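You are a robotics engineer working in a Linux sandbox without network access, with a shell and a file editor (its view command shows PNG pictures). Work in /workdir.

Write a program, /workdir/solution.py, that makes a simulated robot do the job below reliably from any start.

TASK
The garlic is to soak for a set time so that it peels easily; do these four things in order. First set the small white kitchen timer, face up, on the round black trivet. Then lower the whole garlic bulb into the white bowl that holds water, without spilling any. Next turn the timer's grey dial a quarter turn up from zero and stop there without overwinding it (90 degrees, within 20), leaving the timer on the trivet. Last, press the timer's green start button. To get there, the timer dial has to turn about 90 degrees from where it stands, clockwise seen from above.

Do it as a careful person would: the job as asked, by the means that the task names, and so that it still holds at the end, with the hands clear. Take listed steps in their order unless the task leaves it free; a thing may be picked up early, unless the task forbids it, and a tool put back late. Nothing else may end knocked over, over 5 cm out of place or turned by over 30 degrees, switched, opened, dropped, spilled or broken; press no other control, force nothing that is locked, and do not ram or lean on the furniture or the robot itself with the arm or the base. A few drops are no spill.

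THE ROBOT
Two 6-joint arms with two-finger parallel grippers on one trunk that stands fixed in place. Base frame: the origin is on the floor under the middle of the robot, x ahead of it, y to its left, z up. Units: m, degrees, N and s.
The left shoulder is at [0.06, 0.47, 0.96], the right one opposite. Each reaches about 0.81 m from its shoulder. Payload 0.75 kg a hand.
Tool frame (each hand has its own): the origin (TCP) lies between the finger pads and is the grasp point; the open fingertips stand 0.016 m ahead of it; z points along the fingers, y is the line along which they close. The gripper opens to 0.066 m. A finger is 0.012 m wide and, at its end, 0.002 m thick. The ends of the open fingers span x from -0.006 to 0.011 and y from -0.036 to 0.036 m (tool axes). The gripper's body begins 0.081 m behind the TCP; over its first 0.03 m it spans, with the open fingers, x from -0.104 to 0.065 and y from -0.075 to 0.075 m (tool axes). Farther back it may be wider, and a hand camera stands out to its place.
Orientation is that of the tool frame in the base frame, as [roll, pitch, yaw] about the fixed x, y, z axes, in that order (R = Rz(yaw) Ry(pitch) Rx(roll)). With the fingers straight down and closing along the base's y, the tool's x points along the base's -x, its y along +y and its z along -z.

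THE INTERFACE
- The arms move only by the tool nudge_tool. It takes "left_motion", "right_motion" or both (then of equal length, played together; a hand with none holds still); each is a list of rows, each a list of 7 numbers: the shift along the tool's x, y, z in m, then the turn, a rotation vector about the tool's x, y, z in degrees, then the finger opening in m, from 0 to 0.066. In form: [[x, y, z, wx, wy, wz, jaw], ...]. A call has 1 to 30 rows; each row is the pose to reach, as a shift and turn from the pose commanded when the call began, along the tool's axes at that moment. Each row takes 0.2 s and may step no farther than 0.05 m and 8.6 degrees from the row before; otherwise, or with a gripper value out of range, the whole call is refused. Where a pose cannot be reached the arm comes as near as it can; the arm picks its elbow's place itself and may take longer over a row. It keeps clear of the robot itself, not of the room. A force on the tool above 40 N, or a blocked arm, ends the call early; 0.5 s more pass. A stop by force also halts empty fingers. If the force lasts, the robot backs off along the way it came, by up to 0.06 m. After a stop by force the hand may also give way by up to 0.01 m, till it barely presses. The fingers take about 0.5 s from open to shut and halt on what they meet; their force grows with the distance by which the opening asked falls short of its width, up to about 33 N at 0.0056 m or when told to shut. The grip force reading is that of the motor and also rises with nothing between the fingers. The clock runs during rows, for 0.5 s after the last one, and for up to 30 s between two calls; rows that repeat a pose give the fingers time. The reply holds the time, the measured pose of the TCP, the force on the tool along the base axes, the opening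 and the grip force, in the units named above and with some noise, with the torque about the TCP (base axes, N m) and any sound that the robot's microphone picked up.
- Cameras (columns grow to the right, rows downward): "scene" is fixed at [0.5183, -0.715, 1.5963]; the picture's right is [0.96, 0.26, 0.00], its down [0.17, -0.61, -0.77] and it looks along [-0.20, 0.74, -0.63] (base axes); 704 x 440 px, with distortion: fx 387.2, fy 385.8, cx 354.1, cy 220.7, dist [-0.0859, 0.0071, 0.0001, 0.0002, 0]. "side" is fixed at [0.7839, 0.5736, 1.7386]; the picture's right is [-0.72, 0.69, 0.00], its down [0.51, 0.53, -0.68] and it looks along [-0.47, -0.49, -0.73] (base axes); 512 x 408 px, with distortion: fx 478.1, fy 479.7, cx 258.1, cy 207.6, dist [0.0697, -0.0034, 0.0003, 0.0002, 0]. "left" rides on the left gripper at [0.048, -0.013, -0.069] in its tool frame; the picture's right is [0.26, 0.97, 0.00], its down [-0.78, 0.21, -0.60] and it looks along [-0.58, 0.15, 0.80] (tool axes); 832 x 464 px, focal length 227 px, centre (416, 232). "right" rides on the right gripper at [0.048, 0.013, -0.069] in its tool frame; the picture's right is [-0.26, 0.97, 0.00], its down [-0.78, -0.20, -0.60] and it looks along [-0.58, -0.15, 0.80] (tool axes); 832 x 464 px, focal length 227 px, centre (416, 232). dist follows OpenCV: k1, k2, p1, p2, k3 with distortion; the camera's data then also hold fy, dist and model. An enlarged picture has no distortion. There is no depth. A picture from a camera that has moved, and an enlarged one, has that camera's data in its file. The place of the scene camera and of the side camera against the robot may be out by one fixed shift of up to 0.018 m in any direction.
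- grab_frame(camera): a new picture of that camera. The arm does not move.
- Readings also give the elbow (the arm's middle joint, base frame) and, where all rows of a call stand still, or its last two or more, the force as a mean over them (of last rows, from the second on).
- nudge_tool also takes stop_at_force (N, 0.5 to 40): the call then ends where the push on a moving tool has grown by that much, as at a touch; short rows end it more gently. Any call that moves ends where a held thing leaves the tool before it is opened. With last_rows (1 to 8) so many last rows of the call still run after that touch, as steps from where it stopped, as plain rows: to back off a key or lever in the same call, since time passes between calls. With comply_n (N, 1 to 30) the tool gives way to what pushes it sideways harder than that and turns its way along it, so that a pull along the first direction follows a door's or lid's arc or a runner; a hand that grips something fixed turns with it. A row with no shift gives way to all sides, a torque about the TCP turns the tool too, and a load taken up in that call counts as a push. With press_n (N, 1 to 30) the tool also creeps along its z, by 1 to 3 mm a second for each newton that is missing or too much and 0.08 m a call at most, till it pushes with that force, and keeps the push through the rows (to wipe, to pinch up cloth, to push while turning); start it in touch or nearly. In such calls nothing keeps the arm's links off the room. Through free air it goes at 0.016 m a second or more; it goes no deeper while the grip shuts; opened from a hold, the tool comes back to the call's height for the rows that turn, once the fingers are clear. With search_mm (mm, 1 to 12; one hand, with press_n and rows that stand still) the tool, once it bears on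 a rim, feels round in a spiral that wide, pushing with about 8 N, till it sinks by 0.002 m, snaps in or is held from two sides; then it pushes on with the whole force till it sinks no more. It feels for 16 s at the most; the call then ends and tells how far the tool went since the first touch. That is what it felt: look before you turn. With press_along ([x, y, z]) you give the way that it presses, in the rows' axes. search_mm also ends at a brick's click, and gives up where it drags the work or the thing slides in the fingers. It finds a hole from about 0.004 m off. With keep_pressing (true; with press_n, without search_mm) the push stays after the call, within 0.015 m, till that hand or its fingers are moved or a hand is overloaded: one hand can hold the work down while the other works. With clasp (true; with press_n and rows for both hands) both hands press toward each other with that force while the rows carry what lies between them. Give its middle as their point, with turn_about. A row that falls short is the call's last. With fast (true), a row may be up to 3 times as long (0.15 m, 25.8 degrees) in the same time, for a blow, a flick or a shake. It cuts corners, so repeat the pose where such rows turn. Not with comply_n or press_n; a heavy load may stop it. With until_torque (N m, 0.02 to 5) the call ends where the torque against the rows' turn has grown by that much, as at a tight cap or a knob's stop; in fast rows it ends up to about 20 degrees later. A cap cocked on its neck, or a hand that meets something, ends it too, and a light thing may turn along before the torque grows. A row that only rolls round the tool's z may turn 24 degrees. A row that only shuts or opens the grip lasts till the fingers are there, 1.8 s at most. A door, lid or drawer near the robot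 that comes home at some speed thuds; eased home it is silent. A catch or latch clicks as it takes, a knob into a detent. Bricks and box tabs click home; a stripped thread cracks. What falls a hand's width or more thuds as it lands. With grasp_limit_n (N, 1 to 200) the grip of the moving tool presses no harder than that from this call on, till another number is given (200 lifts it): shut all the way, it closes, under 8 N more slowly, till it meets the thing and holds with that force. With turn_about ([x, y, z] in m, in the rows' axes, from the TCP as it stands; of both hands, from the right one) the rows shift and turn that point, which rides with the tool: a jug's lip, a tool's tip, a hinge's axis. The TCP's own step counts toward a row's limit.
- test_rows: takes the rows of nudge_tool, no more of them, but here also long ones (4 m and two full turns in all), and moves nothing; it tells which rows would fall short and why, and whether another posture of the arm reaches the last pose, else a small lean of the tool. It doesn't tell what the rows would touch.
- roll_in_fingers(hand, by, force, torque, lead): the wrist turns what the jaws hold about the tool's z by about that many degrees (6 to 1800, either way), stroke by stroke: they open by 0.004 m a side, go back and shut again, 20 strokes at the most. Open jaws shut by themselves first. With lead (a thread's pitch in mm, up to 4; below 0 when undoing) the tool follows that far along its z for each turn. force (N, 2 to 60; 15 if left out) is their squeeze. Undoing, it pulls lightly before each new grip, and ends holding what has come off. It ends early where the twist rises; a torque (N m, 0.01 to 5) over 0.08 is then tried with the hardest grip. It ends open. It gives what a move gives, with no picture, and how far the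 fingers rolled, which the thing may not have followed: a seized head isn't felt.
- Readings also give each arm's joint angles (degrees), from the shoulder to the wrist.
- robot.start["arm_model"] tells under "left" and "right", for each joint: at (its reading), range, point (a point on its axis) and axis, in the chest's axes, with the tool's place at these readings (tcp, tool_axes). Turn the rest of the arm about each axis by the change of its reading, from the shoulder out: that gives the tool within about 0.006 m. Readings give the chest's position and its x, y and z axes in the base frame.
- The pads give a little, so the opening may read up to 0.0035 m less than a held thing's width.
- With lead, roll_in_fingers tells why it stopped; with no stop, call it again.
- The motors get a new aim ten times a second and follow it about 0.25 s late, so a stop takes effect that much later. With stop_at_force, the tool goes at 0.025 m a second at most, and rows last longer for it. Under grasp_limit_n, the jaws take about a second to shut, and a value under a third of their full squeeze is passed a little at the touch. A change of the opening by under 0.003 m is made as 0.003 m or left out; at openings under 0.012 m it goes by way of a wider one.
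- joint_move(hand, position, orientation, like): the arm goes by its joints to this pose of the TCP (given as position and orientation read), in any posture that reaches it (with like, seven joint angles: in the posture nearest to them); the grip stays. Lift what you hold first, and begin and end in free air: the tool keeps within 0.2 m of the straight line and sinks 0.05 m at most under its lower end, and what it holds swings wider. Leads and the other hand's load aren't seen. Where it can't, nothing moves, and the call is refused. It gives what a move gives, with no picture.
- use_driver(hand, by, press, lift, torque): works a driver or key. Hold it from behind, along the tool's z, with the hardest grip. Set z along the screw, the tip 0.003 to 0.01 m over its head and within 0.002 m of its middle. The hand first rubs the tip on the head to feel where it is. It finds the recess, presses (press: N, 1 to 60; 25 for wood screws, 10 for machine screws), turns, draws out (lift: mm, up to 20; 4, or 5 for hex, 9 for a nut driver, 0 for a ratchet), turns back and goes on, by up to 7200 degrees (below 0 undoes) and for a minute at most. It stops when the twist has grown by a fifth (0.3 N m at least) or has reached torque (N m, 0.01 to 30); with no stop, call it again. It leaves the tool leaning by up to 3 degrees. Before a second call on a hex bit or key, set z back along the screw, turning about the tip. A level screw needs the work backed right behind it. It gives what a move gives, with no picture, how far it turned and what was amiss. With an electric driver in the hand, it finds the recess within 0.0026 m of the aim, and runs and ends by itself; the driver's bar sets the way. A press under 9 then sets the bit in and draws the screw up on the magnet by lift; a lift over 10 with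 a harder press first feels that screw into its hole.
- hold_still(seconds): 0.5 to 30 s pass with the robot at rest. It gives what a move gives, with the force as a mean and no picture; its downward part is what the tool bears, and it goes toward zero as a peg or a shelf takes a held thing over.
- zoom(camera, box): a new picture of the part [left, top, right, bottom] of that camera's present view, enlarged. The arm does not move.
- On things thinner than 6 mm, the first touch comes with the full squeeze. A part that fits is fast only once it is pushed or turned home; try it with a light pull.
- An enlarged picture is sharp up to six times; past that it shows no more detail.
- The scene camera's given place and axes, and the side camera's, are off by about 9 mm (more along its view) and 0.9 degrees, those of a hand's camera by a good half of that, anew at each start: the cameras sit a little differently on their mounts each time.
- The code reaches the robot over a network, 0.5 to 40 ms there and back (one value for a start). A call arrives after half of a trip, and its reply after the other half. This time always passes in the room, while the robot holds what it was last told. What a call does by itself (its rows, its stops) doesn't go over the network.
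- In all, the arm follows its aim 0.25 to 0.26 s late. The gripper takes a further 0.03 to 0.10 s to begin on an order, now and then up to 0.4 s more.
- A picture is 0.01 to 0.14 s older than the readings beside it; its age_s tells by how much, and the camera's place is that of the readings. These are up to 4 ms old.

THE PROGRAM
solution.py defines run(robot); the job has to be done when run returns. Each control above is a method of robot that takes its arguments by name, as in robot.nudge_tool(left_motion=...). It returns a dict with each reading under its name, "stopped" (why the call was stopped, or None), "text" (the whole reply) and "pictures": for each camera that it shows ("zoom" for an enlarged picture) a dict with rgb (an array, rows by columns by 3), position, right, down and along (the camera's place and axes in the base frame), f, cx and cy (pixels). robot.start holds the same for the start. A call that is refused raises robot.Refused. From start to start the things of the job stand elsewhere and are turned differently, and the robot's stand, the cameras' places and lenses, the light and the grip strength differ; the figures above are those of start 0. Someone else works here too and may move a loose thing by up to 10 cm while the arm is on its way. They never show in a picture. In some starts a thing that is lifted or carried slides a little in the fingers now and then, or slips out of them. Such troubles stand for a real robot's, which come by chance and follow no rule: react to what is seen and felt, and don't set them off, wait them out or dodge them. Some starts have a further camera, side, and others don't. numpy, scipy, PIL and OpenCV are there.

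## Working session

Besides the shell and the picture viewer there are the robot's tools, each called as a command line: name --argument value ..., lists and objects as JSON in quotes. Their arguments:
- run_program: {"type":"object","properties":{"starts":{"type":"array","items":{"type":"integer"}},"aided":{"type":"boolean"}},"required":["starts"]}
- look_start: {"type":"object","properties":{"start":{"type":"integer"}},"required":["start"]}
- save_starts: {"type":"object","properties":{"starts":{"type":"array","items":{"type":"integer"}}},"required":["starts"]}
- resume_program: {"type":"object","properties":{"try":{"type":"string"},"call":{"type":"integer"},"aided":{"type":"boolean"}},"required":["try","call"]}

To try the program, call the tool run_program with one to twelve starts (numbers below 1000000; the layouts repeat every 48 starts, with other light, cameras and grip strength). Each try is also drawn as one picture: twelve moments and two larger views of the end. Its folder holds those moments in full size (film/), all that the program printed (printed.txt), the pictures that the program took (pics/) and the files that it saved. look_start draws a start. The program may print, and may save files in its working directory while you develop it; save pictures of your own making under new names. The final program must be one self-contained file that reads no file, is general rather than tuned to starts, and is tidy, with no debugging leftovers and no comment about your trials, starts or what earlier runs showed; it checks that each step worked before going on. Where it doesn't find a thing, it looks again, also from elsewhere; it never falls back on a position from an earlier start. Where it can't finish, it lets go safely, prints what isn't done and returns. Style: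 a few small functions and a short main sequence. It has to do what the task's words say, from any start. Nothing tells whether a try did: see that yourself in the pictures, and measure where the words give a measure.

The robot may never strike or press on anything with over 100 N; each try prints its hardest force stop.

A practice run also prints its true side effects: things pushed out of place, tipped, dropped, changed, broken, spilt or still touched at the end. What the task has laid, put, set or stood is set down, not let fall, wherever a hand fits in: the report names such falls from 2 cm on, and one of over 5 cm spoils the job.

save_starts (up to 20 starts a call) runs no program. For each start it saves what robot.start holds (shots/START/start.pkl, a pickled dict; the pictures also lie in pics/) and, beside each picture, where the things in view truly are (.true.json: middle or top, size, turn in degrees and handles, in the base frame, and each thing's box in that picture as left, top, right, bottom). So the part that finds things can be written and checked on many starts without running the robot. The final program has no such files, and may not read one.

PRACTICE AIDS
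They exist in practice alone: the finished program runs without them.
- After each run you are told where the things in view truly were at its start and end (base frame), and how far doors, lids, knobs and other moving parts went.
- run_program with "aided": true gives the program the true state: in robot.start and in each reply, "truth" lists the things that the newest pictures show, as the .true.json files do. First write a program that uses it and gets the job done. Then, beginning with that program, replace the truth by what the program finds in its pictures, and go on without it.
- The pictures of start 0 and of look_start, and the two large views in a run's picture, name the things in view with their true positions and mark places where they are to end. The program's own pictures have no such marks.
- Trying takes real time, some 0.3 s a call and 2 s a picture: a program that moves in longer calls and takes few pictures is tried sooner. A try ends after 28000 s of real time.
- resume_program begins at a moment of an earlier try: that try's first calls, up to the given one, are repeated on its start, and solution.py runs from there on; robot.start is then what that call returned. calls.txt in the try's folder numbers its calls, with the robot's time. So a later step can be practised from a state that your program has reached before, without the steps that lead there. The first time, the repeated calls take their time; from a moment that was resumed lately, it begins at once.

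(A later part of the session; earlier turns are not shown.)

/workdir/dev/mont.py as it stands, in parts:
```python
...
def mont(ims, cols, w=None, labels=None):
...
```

View /workdir/pics/m1.png

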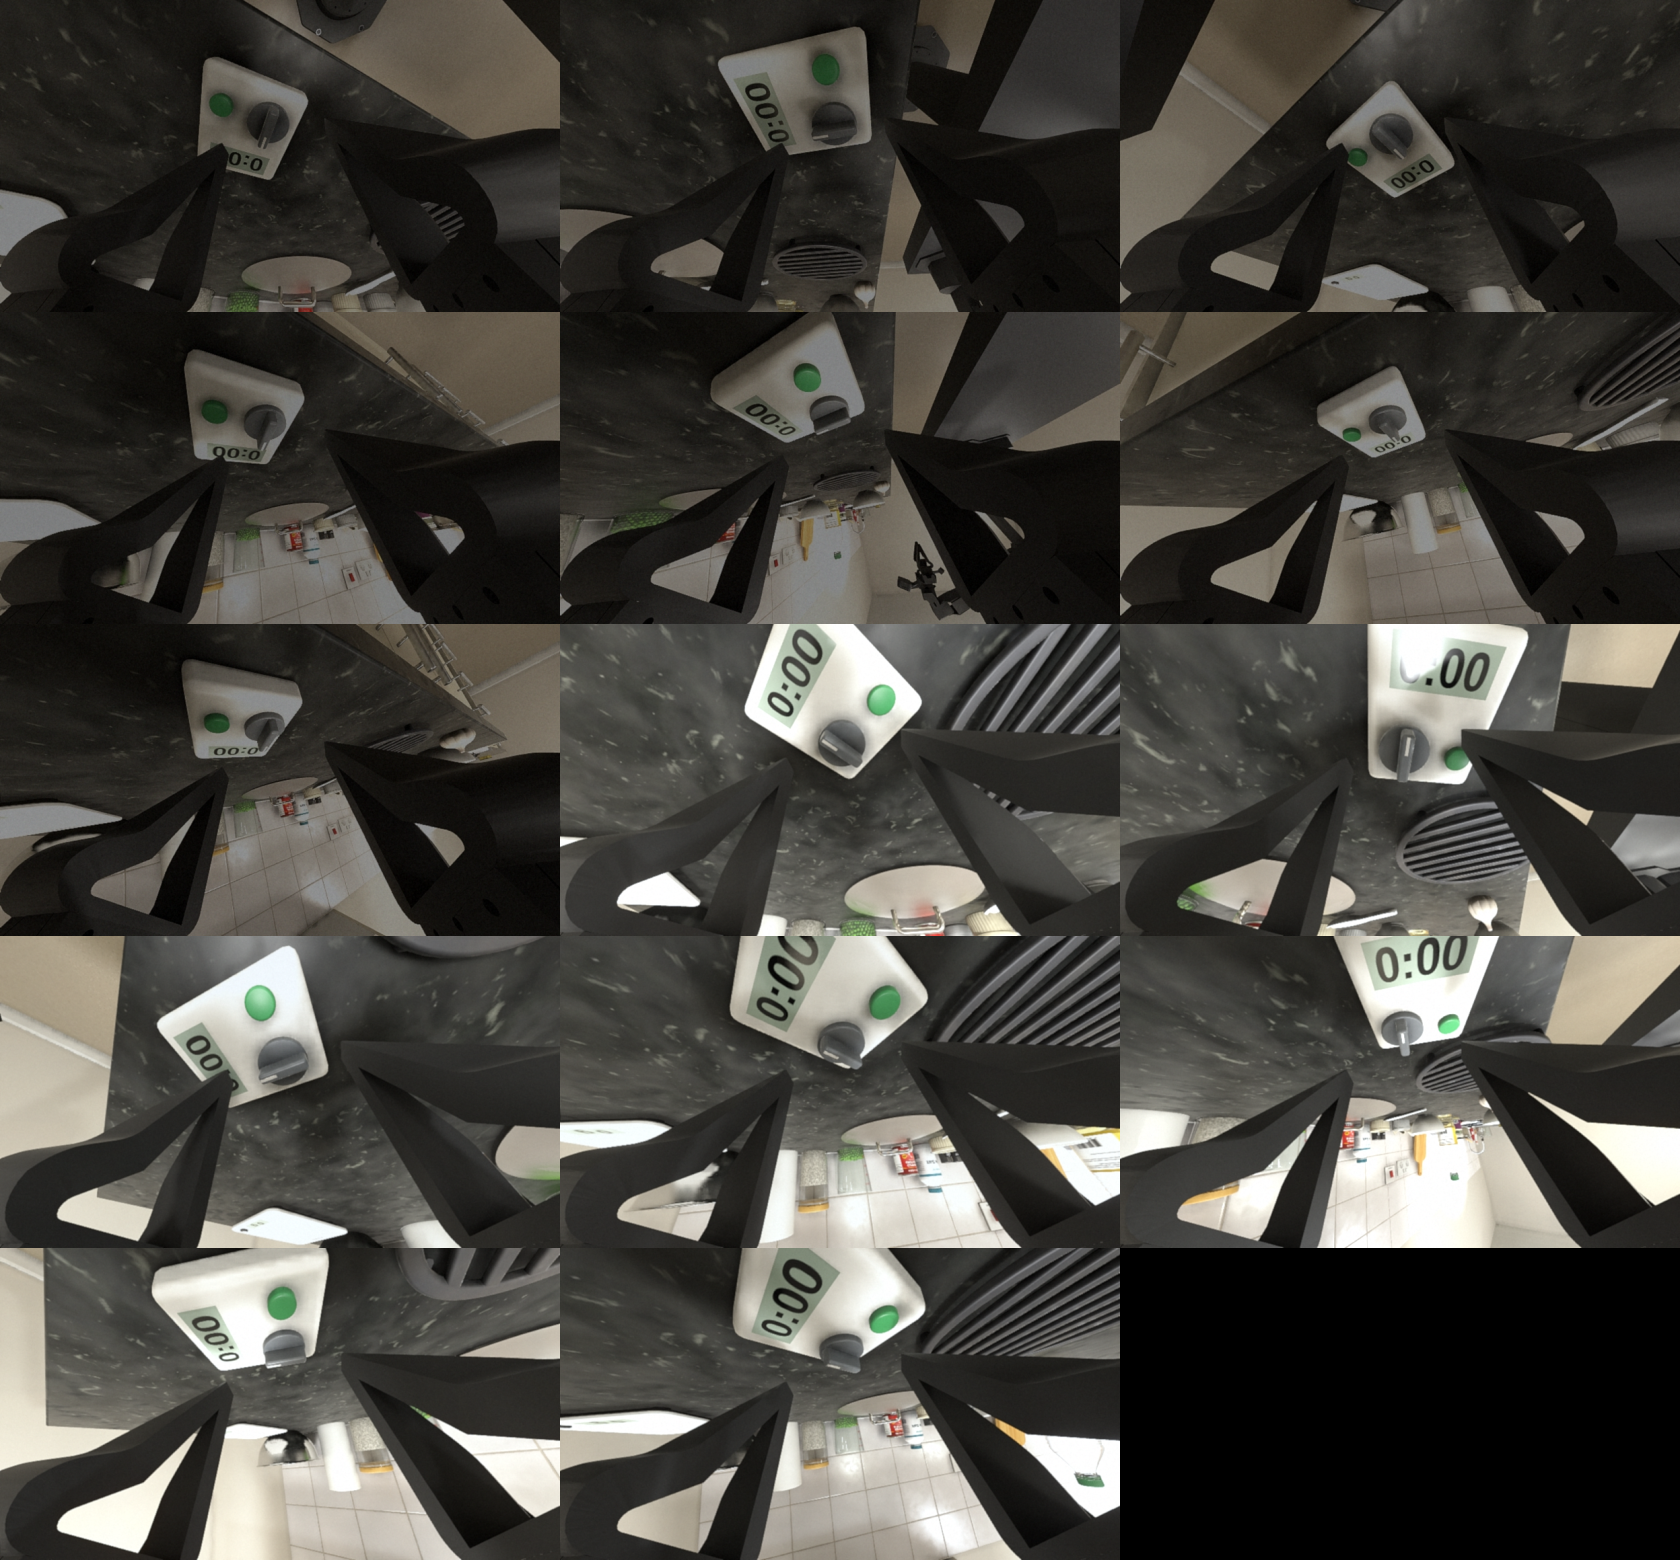

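```bash
cd /workdir; cat > dev/vis.py <<'E'
import cv2, numpy as np
from scipy.optimize import least_squares
from scipy.spatial.transform import Rotation as Rot
class View:
    def __init__(self, pic):
        self.rgb = pic["rgb"].astype(np.float32)
        self.grey = self.rgb.mean(axis=2)
        self.green = self.rgb[..., 1] - self.rgb[..., [0, 2]].mean(axis=2)
        self.eye = np.array(pic["position"], float)
        self.axes = np.array([pic["right"], pic["down"], pic["along"]], float)
        self.focal = np.array([pic["f"], pic.get("fy", pic["f"])])
        self.centre = np.array([pic["cx"], pic["cy"]]) - 0.5
        self.k1, self.k2 = pic.get("dist", (0, 0))[:2]
    def stretch(self, flat):
        r2 = np.minimum((flat ** 2).sum(axis=-1, keepdims=True), 2)
        return 1 + self.k1 * r2 + self.k2 * r2 ** 2
    def pixels(self, points):
        local = (points - self.eye) @ self.axes.T
        flat = local[..., :2] / np.maximum(local[..., 2:], 0.005)
        return flat * self.stretch(flat) * self.focal + self.centre
    def ray(self, pixel):
        flat = seen = (np.asarray(pixel) - self.centre) / self.focal
        for _ in range(4):
            flat = seen / self.stretch(flat)
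        r = np.append(flat, 1) @ self.axes
        return r/np.linalg.norm(r)
    def at_height(self, pixel, z):
        ray = self.ray(pixel)
        return self.eye + ray * (z - self.eye[2]) / min(ray[2], -1e-3)
def sample(image, pixels):
    grid = np.float32(pixels).reshape(-1, pixels.shape[-2], 2)
    return cv2.remap(image, grid, None, cv2.INTER_LINEAR, borderValue=(np.nan,)*3).reshape(pixels.shape[:-1] + image.shape[2:])

def outline(view, points, count):
    """Evenly spaced points on a convex part's silhouette, with outward normals in the picture."""
    px = view.pixels(points)
    hull = cv2.convexHull(np.float32(px), returnPoints=False)[:, 0]
    hull = np.append(hull, hull[0])
    steps = np.diff(px[hull], axis=0)
    run = np.append(0, np.cumsum(np.linalg.norm(steps, axis=1) + 1e-9))
    spots = (np.arange(count) + 0.5) * run[-1] / count
    side = np.searchsorted(run, spots) - 1
    share = ((spots - run[side]) / np.diff(run)[side])[:, None]
    weights = np.eye(len(points))[hull[side]] * (1 - share) + np.eye(len(points))[hull[side + 1]] * share
    return weights, steps[side] @ [[0, -1], [1, 0]] / np.diff(run)[side, None]
def find_edges(image, px, normals, reach):
    offs = np.arange(-reach - 1, reach + 1.01, 0.5)
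    tangent = normals @ [[0, 1], [-1, 0]]
    prof = np.mean([sample(image, (px + k * tangent)[:, None] + offs[:, None] * normals[:, None]) for k in (-1, 0, 1)], axis=0)
    drop = np.nan_to_num(prof[:, :-4] - prof[:, 4:])
    offs = offs[2:-2]
    best = np.argmax(drop * (1 - 0.4 * (offs / reach) ** 2), axis=1)
    peak = drop[np.arange(len(px)), best]
    near = np.maximum(drop - 0.6 * peak[:, None], 0) * (abs(offs - offs[best, None]) <= 2) + 1e-9
    return near @ offs / near.sum(axis=1), peak
E
cat > dev/data.py <<'E'
import pickle, json, glob, numpy as np
def load(s):
    d=pickle.load(open(f'/workdir/shots/{s}/start.pkl','rb')); T={}
    for f in glob.glob(f'/workdir/shots/{s}/pics/*.true.json'):
        for t in json.load(open(f))['things']: T[t['name']]=t
    return d,T
E
python3 - <<'E'
import sys; sys.path.insert(0,'dev')
from vis import *; from data import *; from mont import mont
xs,ys=np.meshgrid(np.arange(.2,.85,.0025),np.arange(-.55,.7,.0025),indexing='ij')
G=np.dstack([xs,ys,xs*0+.938])
ims=[];lab=[]
for s in (0,2,5,8,11,17,24,29,33):
    d,T=load(s)
    for c in('scene','side'):
        v=View(d['pictures'][c]); im=np.nan_to_num(sample(v.rgb,v.pixels(G)))
        im=np.uint8(255*(im/255)**.7)[...,::-1].copy()
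        for n in ('kitchen timer','trivet','garlic bulb','cereal bowl'):
            p=T[n]['centre']; cv2.circle(im,(int((p[1]+.55)/.0025),int((p[0]-.2)/.0025)),2,(0,0,255),-1)
        ims.append(im);lab.append(f'{s} {c}')
cv2.imwrite('pics/m1.png',mont(ims,4,None,lab))
E
```

```text
(no output)
```

View /workdir/pics/m1.png

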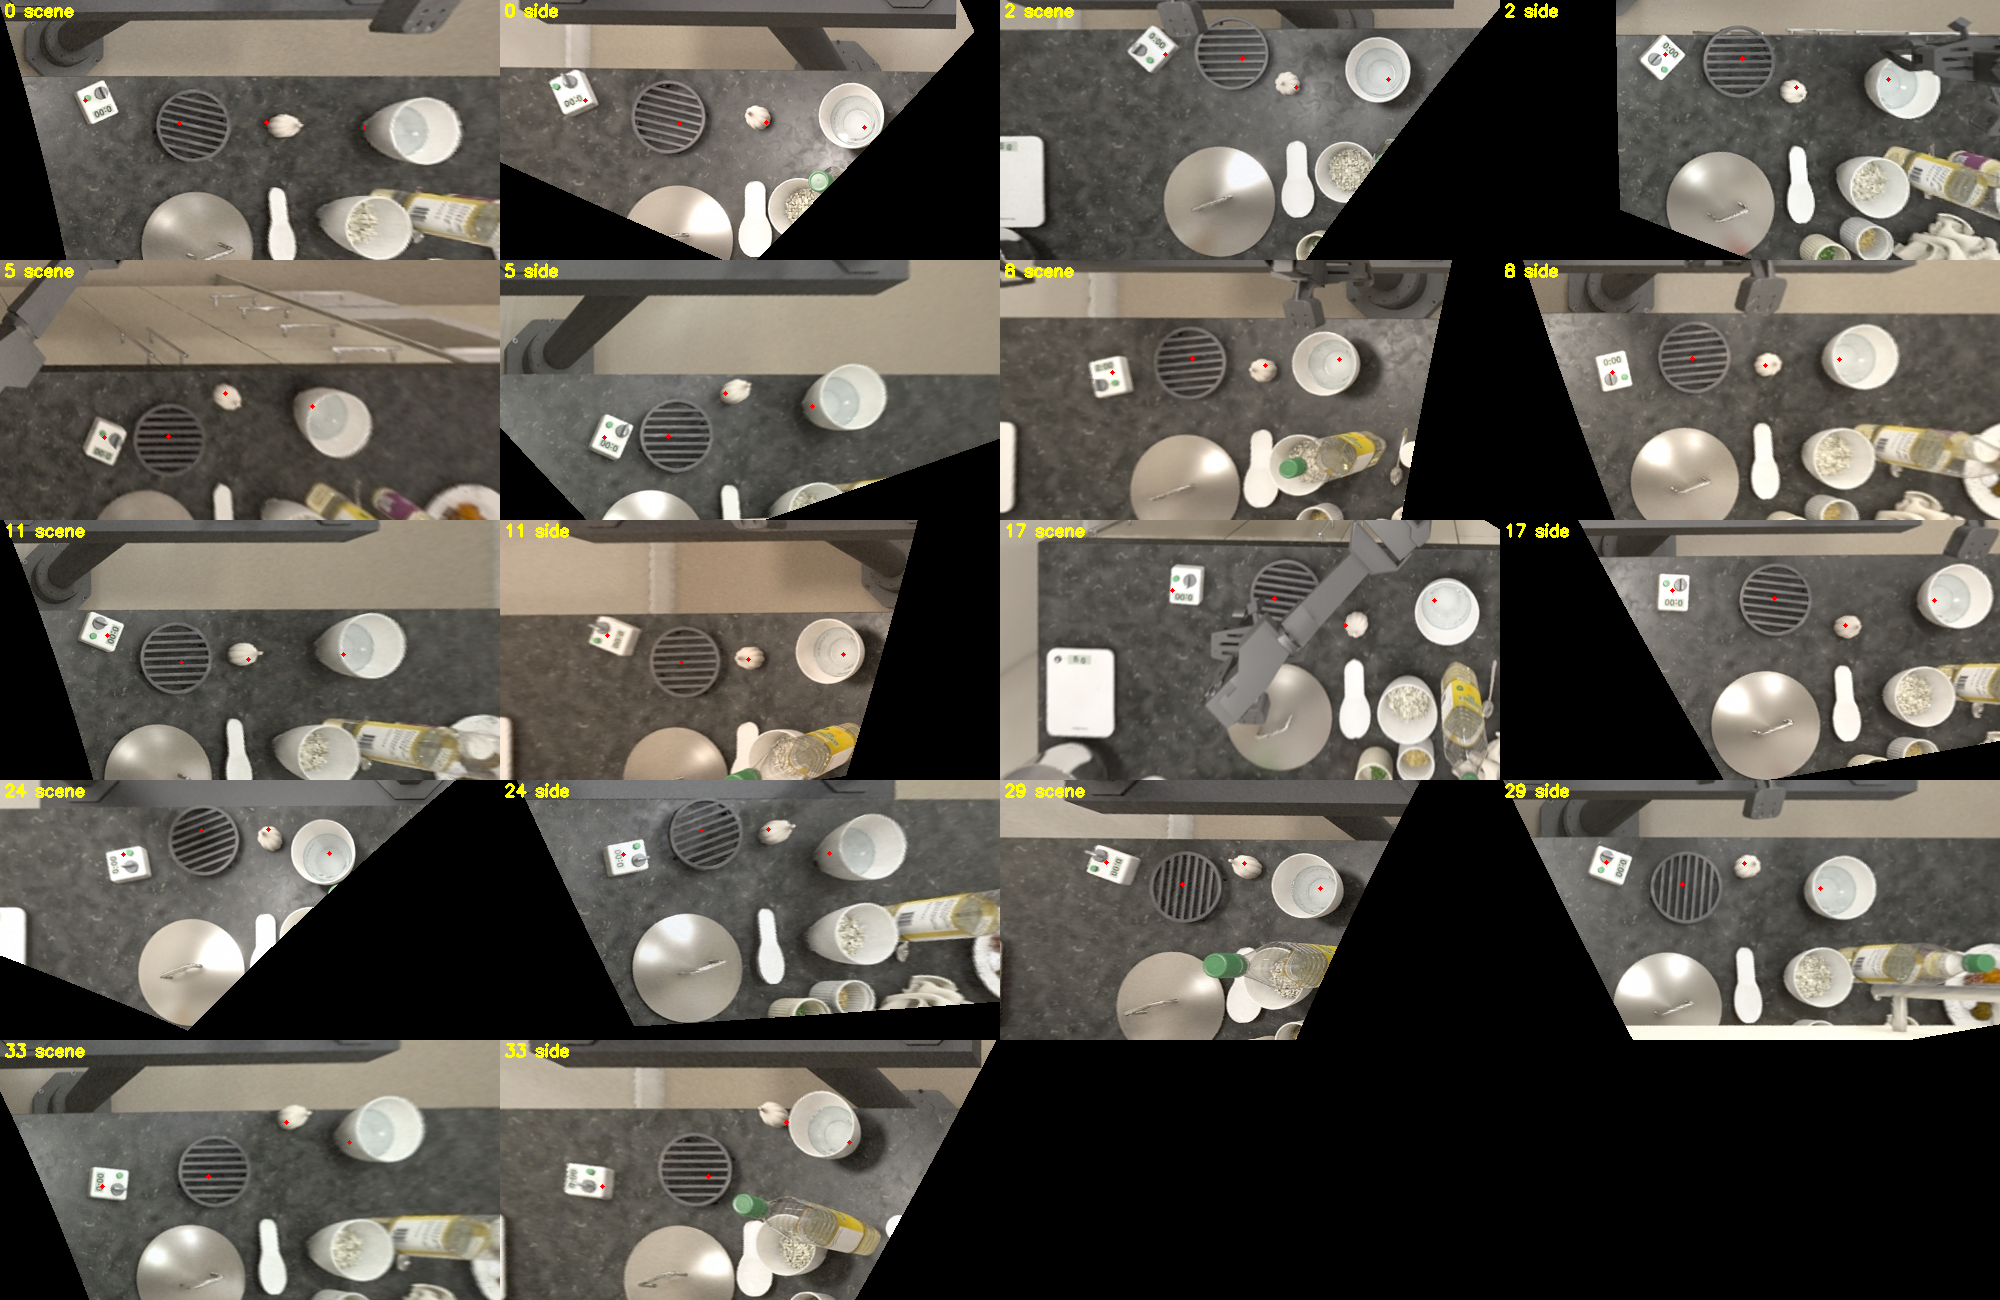

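```bash
cd /workdir; cat >> dev/vis.py <<'E'

def frame(turn=np.eye(3), place=(0, 0, 0)):
    pose = np.eye(4); pose[:3, :3], pose[:3, 3] = turn, place
    return pose
def put(pose, points):
    return points @ pose[:3, :3].T + pose[:3, 3]
def nudged(pose, change):
    return pose @ frame(Rot.from_rotvec(change[3:]).as_matrix(), change[:3])
def assoc(view, parts, pose, reach):
    out=[]
    for k,(points, channel, sign, count) in enumerate(parts):
        w, n = outline(view, put(pose, points), count)
        px = view.pixels(put(pose, w @ points))
        off, peak = find_edges(sign * getattr(view, channel), px, n, reach)
        ok = np.isfinite(sample(view.grey, px[None])[0]) & (peak > 0.25 * np.percentile(peak, 75)) & (peak>1)
        out.append((w[ok], n[ok], (px + off[:, None] * n)[ok]))
    return out
def resid(view, parts, pose, A):
    return np.concatenate([((view.pixels(put(pose, w @ p[0])) - t) * n).sum(1) for p,(w,n,t) in zip(parts,A)])
def fit(view, parts, pose, slack, reaches):
    change=np.zeros(6)
    for reach in reaches:
        A=assoc(view,parts,nudged(pose,change),reach)
        for _ in range(3):
            r=resid(view,parts,nudged(pose,change),A)
            J=np.array([(resid(view,parts,nudged(pose,change+e*1e-5),A)-r)/1e-5 for e in np.eye(6)]).T
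            sc=reach/4; w=1/(sc**2+r**2)
            change=change-np.linalg.solve(J.T*w@J+np.diag(1/np.square(slack)), J.T*w@r+change/np.square(slack))
    return nudged(pose,change), r
def draw(view,parts,pose,im=None):
    im=np.uint8(255*(np.nan_to_num(view.rgb)/np.percentile(np.nan_to_num(view.rgb),99.5)).clip(0,1)**.8)[...,::-1].copy() if im is None else im
    for p in parts:
        px=view.pixels(put(pose,p[0])); h=cv2.convexHull(np.int32(px*16))
        cv2.polylines(im,[h],True,(0,0,255),1,cv2.LINE_AA,4)
    return im
E
cat > dev/fitfinger.py <<'E'
import sys; sys.path.insert(0,'dev')
from vis import *; from kin import pose; from mont import mont; import pickle
np.set_printoptions(precision=2,suppress=True,linewidth=200)
def fingers(m,gap):
    x0,x1,t,xa,xb,Ta,Tb,ya,y0=m; zb=-0.012
    P=[]
    for s in(-1,1):
        pts=[(x,s*(gap/2+y),z) for x,y,z in [(x0,y0,.016),(x1,y0,.016),(x0,t,.016),(x1,t,.016),(xa,ya,zb),(xb,ya,zb),(xa,Ta,zb),(xb,Tb,zb)]]
        P.append((np.array(pts),'log',-1,60))
    return P
m=np.array([-.006,.006,.002,-.008,.012,.014,.014,0,0])
D=[]
for s in (1,2,5,9):
    L=[e for e in pickle.load(open(f'runs/005_start{s}/log.pkl','rb')) if e['tag']=='finger']
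    for k,e in enumerate(L):
        v=View(e['pic']); v.log=40*np.log(v.grey+10); p,R=pose(e['r'],e['h'])
        D.append(dict(v=v,H=frame(R,p),gap=e['r'][e['h']+'_finger_gap'],cam=len(D)//3))
C=np.zeros((8,6))
for d in D[::3]:
    H,r=fit(d['v'],fingers(m,d['gap']),d['H'],[.005]*3+[.002]*3,[50,40,30,20,10,6])
    X=np.linalg.inv(d['H'])@H; C[d['cam']]=[*X[:3,3],*Rot.from_matrix(X[:3,:3]).as_rotvec()]
for reach in (20,12,8,5,4,3,3):
    As=[]
    for d in D:
        P=fingers(m,d['gap']); A=assoc(d['v'],P,nudged(d['H'],C[d['cam']]),reach)
        As.append([tuple(a[w[:,4:].sum(1)<.9] for a in (w,n,t)) for w,n,t in A])
    def f(x):
        mm=x[:9];CC=x[9:].reshape(8,6)
        r=np.concatenate([resid(d['v'],fingers(mm,d['gap']),nudged(d['H'],CC[d['cam']]),A) for d,A in zip(D,As) if d['gap']>.03])
        sc=reach/4
        r=np.sign(r)*np.sqrt(np.log1p((r/sc)**2))
        return np.concatenate([r,(CC/([.003]*3+[.005]*3)).ravel()*2,[(mm[0]+mm[1])/.0001]])
    x=least_squares(f,np.r_[m,C.ravel()],x_scale=.001,max_nfev=15).x; m=x[:9];C=x[9:].reshape(8,6)
    print(reach,m*1000,np.median(abs(f(x)))*reach/4)
print(np.c_[C[:,:3]*1000,np.degrees(C[:,3:])]); print(C.mean(0)*1000,[d['gap'] for d in D])
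cv2.imwrite('pics/m1.png',mont([draw(d['v'],fingers(m,d['gap']),nudged(d['H'],C[d['cam']])) for d in D[0:3]+D[3::6]+D[5:6]],2,832)[:, :])
E
python3 dev/fitfinger.py
```

```text
20 [ -5.22   5.28   2.39 -12.93  11.21 111.51  13.59   2.54   0.54] 0.700819367113421
12 [ -5.03   5.09   2.58 -13.69  12.69 100.65   6.67   2.81   0.51] 1.0488208358856719
8 [ -5.01   5.07   1.58 -14.33  10.12 100.25  16.33   2.75   0.26] 0.7897158033054203
5 [ -4.93   5.     1.46 -14.59  10.85  96.2   13.27   2.67   0.08] 0.39893469621509337
4 [ -4.93   5.     1.35 -14.54  10.48  92.71  14.63   2.61   0.05] 0.3765477795465952
3 [ -4.95   5.02   1.29 -14.5   10.47  86.75  14.54   2.55   0.02] 0.3091982838417889
3 [ -4.92   4.99   1.62 -14.63  10.86  83.84  12.97   2.62   0.01] 0.29279953997305397
[[ 2.85 -0.01 -1.73 -0.11 -0.1   0.08]
 [ 2.16 -4.43 -0.06  0.17  0.04 -0.15]
 [ 4.92  0.64 -0.74  0.12  0.11 -0.08]
 [ 0.19  1.48  2.13 -0.23 -0.07  0.33]
 [-1.38 -1.23  0.47 -0.14  0.04  0.18]
 [ 7.21  2.51 -0.31 -0.04  0.07  0.1 ]
 [ 8.65 -0.24 -4.8  -0.2   0.    0.02]
 [ 9.19  4.35 -4.64 -0.15 -0.    0.11]]
[ 4.22  0.38 -1.21 -1.23  0.19  1.31] [0.066, 0.04, 0.014, 0.066, 0.04, 0.014, 0.0659, 0.0399, 0.0141, 0.0659, 0.0399, 0.0141, 0.066, 0.04, 0.014, 0.066, 0.04, 0.014, 0.0659, 0.04, 0.014, 0.0659, 0.04, 0.014]
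```

```bash
cd /workdir; python3 - <<'E'
import re
s=open('solution.py').read()
s=s[:s.index('def run(robot)')]+'''def run(robot):
    T = {t['name']: t for t in robot.start['truth']}
    L, a = A(robot,'left'), A(robot, 'right')
    for h in (L,a):
        h.go(h.S+[.32,0,.36], att(0,65),hold=2)
        for j in (0.066,0.036):
            h.go(h.p,h.R,jaw=j,hold=3)
            h.pic('finger',[236,110,596,311] if j<.05 else None)
        h.go(h.S+[.24,0,.22], att(0),jaw=.066)
    for h,names in ((a,['kitchen timer','trivet']),(L,['garlic bulb','cereal bowl'])):
        for n in names:
            for z,back in ((.2,.03),(.12,.0),(.075,0)):
                d = np.array(T[n]['centre'])
                az=np.degrees(np.arctan2(*(d-h.S)[1::-1]))
                p=d+Rot.from_euler('z',az,degrees=True).apply([-back,0,z])
                for lean in range(0,60,3):
                    R=att(az,lean)
                    if np.linalg.norm(p-.2*R[:,2]-h.S)<.59: break
                h.go(p,R,hold=2)
                r=h.pic(n)
                T.update({t['name']: t for t in r['truth']})
            h.go(h.p+[-.03,0,.1],h.R)
        h.go(h.S+[.24,0,.22], att(0),jaw=.066)
    pickle.dump(LOG,open('log.pkl','wb'))
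'''
open('solution.py','w').write(s)
E
```

```text
(no output)
```

run_program --starts '[3,4,6,10,17,24,29,33]' --aided true

```text
start 3: the program ran to its end; ended at 50 s after 42 calls; force stops 0; side effects: none; picture: runs/006_start3/film.png
truly, at the start (base frame, m): kitchen timer middle [0.449, -0.308, 0.931], turned 70.0 degrees; trivet middle [0.447, -0.002, 0.929], turned -173.0 degrees; garlic bulb middle [0.451, 0.156, 0.946], turned 102.0 degrees; cereal bowl middle [0.409, 0.309, 0.954], turned 43.0 degrees; timer dial middle [0.461, -0.327, 0.948], turned to 0.0 degrees (shut 0.0, open 300.0); timer start button middle [0.475, -0.295, 0.945], slid to -0.0 (shut 0.0, open 0.002); lid middle [0.655, 0.42, 1.187], turned -120.0 degrees; sunflower oil bottle middle [0.655, 0.42, 1.056], turned -120.0 degrees; jar lid middle [0.655, 0.575, 1.02], turned -130.0 degrees; garlic paste jar middle [0.655, 0.575, 0.971], turned -130.0 degrees
truly, at the end (base frame, m): kitchen timer middle [0.449, -0.308, 0.931], turned 70.0 degrees; trivet middle [0.447, -0.002, 0.929], turned -173.0 degrees; garlic bulb middle [0.451, 0.156, 0.946], turned 102.0 degrees; cereal bowl middle [0.409, 0.309, 0.954], turned 43.0 degrees; timer dial middle [0.461, -0.327, 0.948], turned to 0.0 degrees (shut 0.0, open 300.0); timer start button middle [0.475, -0.295, 0.945], slid to -0.0 (shut 0.0, open 0.002); lid middle [0.655, 0.42, 1.187], turned -120.0 degrees; sunflower oil bottle middle [0.655, 0.42, 1.056], turned -120.0 degrees; kitchen scale tare button middle [0.619, -0.595, 0.939], slid to -0.0 (shut 0.0, open 0.002); jar lid middle [0.655, 0.575, 1.02], turned -130.0 degrees; garlic paste jar middle [0.655, 0.575, 0.971], turned -130.0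 degrees
truly, parts that move: timer dial turns from 0 (shut) to 300 (open) degrees: 0 at the start, 0 to 0 on the way, 0 at the end; timer start button slides from 0 (shut) to 2 (open) mm: -0 at the start, -0 to -0 on the way, -0 at the end; kitchen scale tare button slides from 0 (shut) to 2 (open) mm: -0 at the start, -0 to -0 on the way, -0 at the end

start 4: the program ran to its end; ended at 51 s after 42 calls; force stops 0; side effects: none; picture: runs/006_start4/film.png
truly, at the start (base frame, m): kitchen timer middle [0.494, -0.347, 0.931], turned -124.0 degrees; trivet middle [0.505, -0.173, 0.929], turned 84.0 degrees; garlic bulb middle [0.648, 0.087, 0.946], turned -173.0 degrees; cereal bowl middle [0.507, 0.318, 0.954], turned -40.0 degrees; timer dial middle [0.487, -0.325, 0.948], turned to 0.0 degrees (shut 0.0, open 300.0); timer start button middle [0.466, -0.353, 0.945], slid to -0.0 (shut 0.0, open 0.002)
truly, at the end (base frame, m): kitchen timer middle [0.494, -0.347, 0.931], turned -124.0 degrees; trivet middle [0.505, -0.173, 0.929], turned 84.0 degrees; garlic bulb middle [0.648, 0.087, 0.946], turned -173.0 degrees; cereal bowl middle [0.507, 0.318, 0.954], turned -40.0 degrees; timer dial middle [0.487, -0.325, 0.948], turned to 0.0 degrees (shut 0.0, open 300.0); timer start button middle [0.466, -0.353, 0.945], slid to -0.0 (shut 0.0, open 0.002)
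truly, parts that move: timer dial turns from 0 (shut) to 300 (open) degrees: 0 at the start, 0 to 0 on the way, 0 at the end; timer start button slides from 0 (shut) to 2 (open) mm: -0 at the start, -0 to -0 on the way, -0 at the end; kitchen scale tare button slides from 0 (shut) to 2 (open) mm: -0 at the start, -0 to -0 on the way, -0 at the end; top drawer slides from 0 (shut) to 475 (open) mm: 0 at the start, 0 to 0 on the way, 0 at the end

start 6: the program ran to its end; ended at 54 s after 42 calls; force stops 0; side effects: none; picture: runs/006_start6/film.png
truly, at the start (base frame, m): kitchen timer middle [0.637, -0.287, 0.931], turned 168.0 degrees; trivet middle [0.563, -0.044, 0.929], turned 67.0 degrees; garlic bulb middle [0.518, 0.117, 0.946], turned 2.0 degrees; cereal bowl middle [0.623, 0.284, 0.954], turned 18.0 degrees; timer dial middle [0.654, -0.272, 0.948], turned to 0.0 degrees (shut 0.0, open 300.0); timer start button middle [0.621, -0.263, 0.945], slid to -0.0 (shut 0.0, open 0.002)
truly, at the end (base frame, m): kitchen timer middle [0.684, -0.316, 0.931], turned 172.0 degrees; trivet middle [0.563, -0.044, 0.929], turned 67.0 degrees; garlic bulb middle [0.518, 0.117, 0.946], turned 2.0 degrees; cereal bowl middle [0.623, 0.284, 0.954], turned 18.0 degrees; timer dial middle [0.7, -0.3, 0.948], turned to 0.0 degrees (shut 0.0, open 300.0); timer start button middle [0.666, -0.293, 0.945], slid to -0.0 (shut 0.0, open 0.002)
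truly, parts that move: timer dial turns from 0 (shut) to 300 (open) degrees: 0 at the start, 0 to 0 on the way, 0 at the end; timer start button slides from 0 (shut) to 2 (open) mm: -0 at the start, -0 to -0 on the way, -0 at the end; kitchen scale tare button slides from 0 (shut) to 2 (open) mm: -0 at the start, -0 to -0 on the way, -0 at the end

start 10: the program ran to its end; ended at 53 s after 42 calls; force stops 0; side effects: none; picture: runs/006_start10/film.png
truly, at the start (base frame, m): kitchen timer middle [0.598, -0.213, 0.931], turned -82.0 degrees; trivet middle [0.555, 0.0, 0.929], turned -174.0 degrees; garlic bulb middle [0.474, 0.148, 0.946], turned -113.0 degrees; cereal bowl middle [0.566, 0.332, 0.954], turned -100.0 degrees; timer dial middle [0.578, -0.202, 0.948], turned to 0.0 degrees (shut 0.0, open 300.0); timer start button middle [0.581, -0.237, 0.945], slid to -0.0 (shut 0.0, open 0.002)
truly, at the end (base frame, m): kitchen timer middle [0.598, -0.213, 0.931], turned -82.0 degrees; trivet middle [0.555, 0.0, 0.929], turned -174.0 degrees; garlic bulb middle [0.474, 0.148, 0.946], turned -113.0 degrees; cereal bowl middle [0.566, 0.332, 0.954], turned -100.0 degrees; timer dial middle [0.578, -0.202, 0.948], turned to 0.0 degrees (shut 0.0, open 300.0); timer start button middle [0.581, -0.237, 0.945], slid to -0.0 (shut 0.0, open 0.002); lid middle [0.755, 0.42, 1.187], turned -120.0 degrees
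truly, parts that move: timer dial turns from 0 (shut) to 300 (open) degrees: 0 at the start, 0 to 0 on the way, 0 at the end; timer start button slides from 0 (shut) to 2 (open) mm: -0 at the start, -0 to -0 on the way, -0 at the end; kitchen scale tare button slides from 0 (shut) to 2 (open) mm: -0 at the start, -0 to -0 on the way, -0 at the end

start 17: the program ran to its end; ended at 51 s after 42 calls; force stops 0; side effects: none; picture: runs/006_start17/film.png
truly, at the start (base frame, m): kitchen timer middle [0.376, -0.118, 0.931], turned -93.0 degrees; trivet middle [0.396, 0.136, 0.929], turned -97.0 degrees; garlic bulb middle [0.464, 0.313, 0.946], turned -122.0 degrees; cereal bowl middle [0.4, 0.536, 0.954], turned -163.0 degrees; timer dial middle [0.359, -0.103, 0.948], turned to 0.0 degrees (shut 0.0, open 300.0); timer start button middle [0.355, -0.138, 0.945], slid to -0.0 (shut 0.0, open 0.002); kitchen scale tare button middle [0.569, -0.445, 0.939], slid to -0.0 (shut 0.0, open 0.002); kitchen scale middle [0.655, -0.39, 0.929], turned -90.0 degrees
truly, at the end (base frame, m): kitchen timer middle [0.376, -0.118, 0.931], turned -93.0 degrees; trivet middle [0.396, 0.136, 0.929], turned -97.0 degrees; garlic bulb middle [0.464, 0.313, 0.946], turned -122.0 degrees; cereal bowl middle [0.4, 0.536, 0.954], turned -163.0 degrees; timer dial middle [0.359, -0.103, 0.948], turned to 0.0 degrees (shut 0.0, open 300.0); timer start button middle [0.355, -0.138, 0.945], slid to -0.0 (shut 0.0, open 0.002); lid middle [0.605, 0.57, 1.187], turned -120.0 degrees; sunflower oil bottle middle [0.605, 0.57, 1.056], turned -120.0 degrees; kitchen scale tare button middle [0.569, -0.445, 0.939], slid to -0.0 (shut 0.0, open 0.002);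 onion bowl middle [0.635, 0.445, 0.957], turned -90.0 degrees; jar lid middle [0.605, 0.725, 1.02], turned -130.0 degrees; kitchen scale middle [0.655, -0.39, 0.929], turned -90.0 degrees; garlic paste jar middle [0.605, 0.725, 0.971], turned -130.0 degrees
truly, parts that move: timer dial turns from 0 (shut) to 300 (open) degrees: 0 at the start, 0 to 0 on the way, 0 at the end; timer start button slides from 0 (shut) to 2 (open) mm: -0 at the start, -0 to -0 on the way, -0 at the end; kitchen scale tare button slides from 0 (shut) to 2 (open) mm: -0 at the start, -0 to -0 on the way, -0 at the end; wall cupboard light button slides from 0 (shut) to 2 (open) mm: -0 at the start, -0 to -0 on the way, -0 at the end; top drawer slides from 0 (shut) to 475 (open) mm: 0 at the start, 0 to 0 on the way, 0 at the end

start 24: the program ran to its end; ended at 50 s after 42 calls; force stops 0; side effects: none; picture: runs/006_start24/film.png
truly, at the start (base frame, m): kitchen timer middle [0.386, -0.242, 0.931], turned -169.0 degrees; trivet middle [0.327, -0.047, 0.929], turned -70.0 degrees; garlic bulb middle [0.323, 0.122, 0.946], turned 161.0 degrees; cereal bowl middle [0.383, 0.273, 0.954], turned 36.0 degrees; timer dial middle [0.396, -0.222, 0.948], turned to 0.0 degrees (shut 0.0, open 300.0); timer start button middle [0.362, -0.226, 0.945], slid to -0.0 (shut 0.0, open 0.002); lid middle [0.555, 0.37, 1.187], turned -120.0 degrees; onion bowl middle [0.585, 0.245, 0.957], turned -90.0 degrees; sunflower oil bottle middle [0.555, 0.37, 1.056], turned -120.0 degrees; spoon rest middle [0.605, 0.11, 0.932], turned 2.0 degrees
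truly, at the end (base frame, m): kitchen timer middle [0.386, -0.242, 0.931], turned -169.0 degrees; trivet middle [0.327, -0.047, 0.929], turned -70.0 degrees; garlic bulb middle [0.323, 0.122, 0.946], turned 161.0 degrees; cereal bowl middle [0.383, 0.273, 0.954], turned 36.0 degrees; timer dial middle [0.396, -0.222, 0.948], turned to 0.0 degrees (shut 0.0, open 300.0); timer start button middle [0.362, -0.226, 0.945], slid to -0.0 (shut 0.0, open 0.002); lid middle [0.555, 0.37, 1.187], turned -120.0 degrees; jar lid middle [0.555, 0.525, 1.02], turned -130.0 degrees; sunflower oil bottle middle [0.555, 0.37, 1.056], turned -120.0 degrees; garlic paste jar middle [0.555, 0.525, 0.971], turned -130.0 degrees; kitchen scale tare button middle [0.519, -0.645, 0.939], slid to -0.0 (shut 0.0, open 0.002); teaspoon middle [0.575, 0.45, 0.927], turned -10.0 degrees; kitchen scale middle [0.605, -0.59, 0.929], turned -90.0 degrees; onion bowl middle [0.585, 0.245, 0.957], turned -90.0 degrees
truly, parts that move: timer dial turns from 0 (shut) to 300 (open) degrees: 0 at the start, 0 to 0 on the way, 0 at the end; timer start button slides from 0 (shut) to 2 (open) mm: -0 at the start, -0 to -0 on the way, -0 at the end; kitchen scale tare button slides from 0 (shut) to 2 (open) mm: -0 at the start, -0 to -0 on the way, -0 at the end

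start 29: the program ran to its end; ended at 51 s after 42 calls; force stops 0; side effects: none; picture: runs/006_start29/film.png
truly, at the start (base frame, m): kitchen timer middle [0.407, -0.283, 0.931], turned -19.0 degrees; trivet middle [0.462, -0.093, 0.929], turned 175.0 degrees; garlic bulb middle [0.41, 0.06, 0.946], turned 70.0 degrees; cereal bowl middle [0.472, 0.252, 0.954], turned 107.0 degrees; timer dial middle [0.388, -0.295, 0.948], turned to 0.0 degrees (shut 0.0, open 300.0); timer start button middle [0.42, -0.309, 0.945], slid to -0.0 (shut 0.0, open 0.002); jar lid middle [0.655, 0.475, 1.02], turned -130.0 degrees; lid middle [0.655, 0.32, 1.187], turned -120.0 degrees; garlic paste jar middle [0.655, 0.475, 0.971], turned -130.0 degrees; sunflower oil bottle middle [0.655, 0.32, 1.056], turned -120.0 degrees
truly, at the end (base frame, m): kitchen timer middle [0.407, -0.283, 0.931], turned -19.0 degrees; trivet middle [0.462, -0.093, 0.929], turned 175.0 degrees; garlic bulb middle [0.41, 0.06, 0.946], turned 70.0 degrees; cereal bowl middle [0.472, 0.252, 0.954], turned 107.0 degrees; timer dial middle [0.388, -0.295, 0.948], turned to 0.0 degrees (shut 0.0, open 300.0); timer start button middle [0.42, -0.309, 0.945], slid to -0.0 (shut 0.0, open 0.002); jar lid middle [0.655, 0.475, 1.02], turned -130.0 degrees; lid middle [0.655, 0.32, 1.187], turned -120.0 degrees; garlic paste jar middle [0.655, 0.475, 0.971], turned -130.0 degrees; sunflower oil bottle middle [0.655, 0.32, 1.056], turned -120.0 degrees; teaspoon middle [0.675, 0.4, 0.927], turned -10.0 degrees
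truly, parts that move: timer dial turns from 0 (shut) to 300 (open) degrees: 0 at the start, 0 to 0 on the way, 0 at the end; timer start button slides from 0 (shut) to 2 (open) mm: -0 at the start, -0 to -0 on the way, -0 at the end

start 33: the program ran to its end; ended at 51 s after 42 calls; force stops 0; side effects: none; picture: runs/006_start33/film.png
truly, at the start (base frame, m): kitchen timer middle [0.567, -0.294, 0.931], turned 173.0 degrees; trivet middle [0.54, -0.03, 0.929], turned -90.0 degrees; garlic bulb middle [0.406, 0.165, 0.946], turned -164.0 degrees; cereal bowl middle [0.457, 0.324, 0.954], turned 33.0 degrees; timer dial middle [0.583, -0.278, 0.948], turned to 0.0 degrees (shut 0.0, open 300.0); timer start button middle [0.549, -0.272, 0.945], slid to -0.0 (shut 0.0, open 0.002); lid middle [0.705, 0.37, 1.187], turned -120.0 degrees; jar lid middle [0.705, 0.525, 1.02], turned -130.0 degrees; sunflower oil bottle middle [0.705, 0.37, 1.056], turned -120.0 degrees
truly, at the end (base frame, m): kitchen timer middle [0.567, -0.294, 0.931], turned 173.0 degrees; trivet middle [0.54, -0.03, 0.929], turned -90.0 degrees; garlic bulb middle [0.406, 0.165, 0.946], turned -164.0 degrees; cereal bowl middle [0.457, 0.324, 0.954], turned 33.0 degrees; timer dial middle [0.583, -0.278, 0.948], turned to 0.0 degrees (shut 0.0, open 300.0); timer start button middle [0.549, -0.272, 0.945], slid to -0.0 (shut 0.0, open 0.002); lid middle [0.705, 0.37, 1.187], turned -120.0 degrees; jar lid middle [0.705, 0.525, 1.02], turned -130.0 degrees; sunflower oil bottle middle [0.705, 0.37, 1.056], turned -120.0 degrees
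truly, parts that move: timer dial turns from 0 (shut) to 300 (open) degrees: 0 at the start, 0 to 0 on the way, 0 at the end; timer start button slides from 0 (shut) to 2 (open) mm: -0 at the start, -0 to -0 on the way, -0 at the end; kitchen scale tare button slides from 0 (shut) to 2 (open) mm: -0 at the start, -0 to -0 on the way, -0 at the end
```

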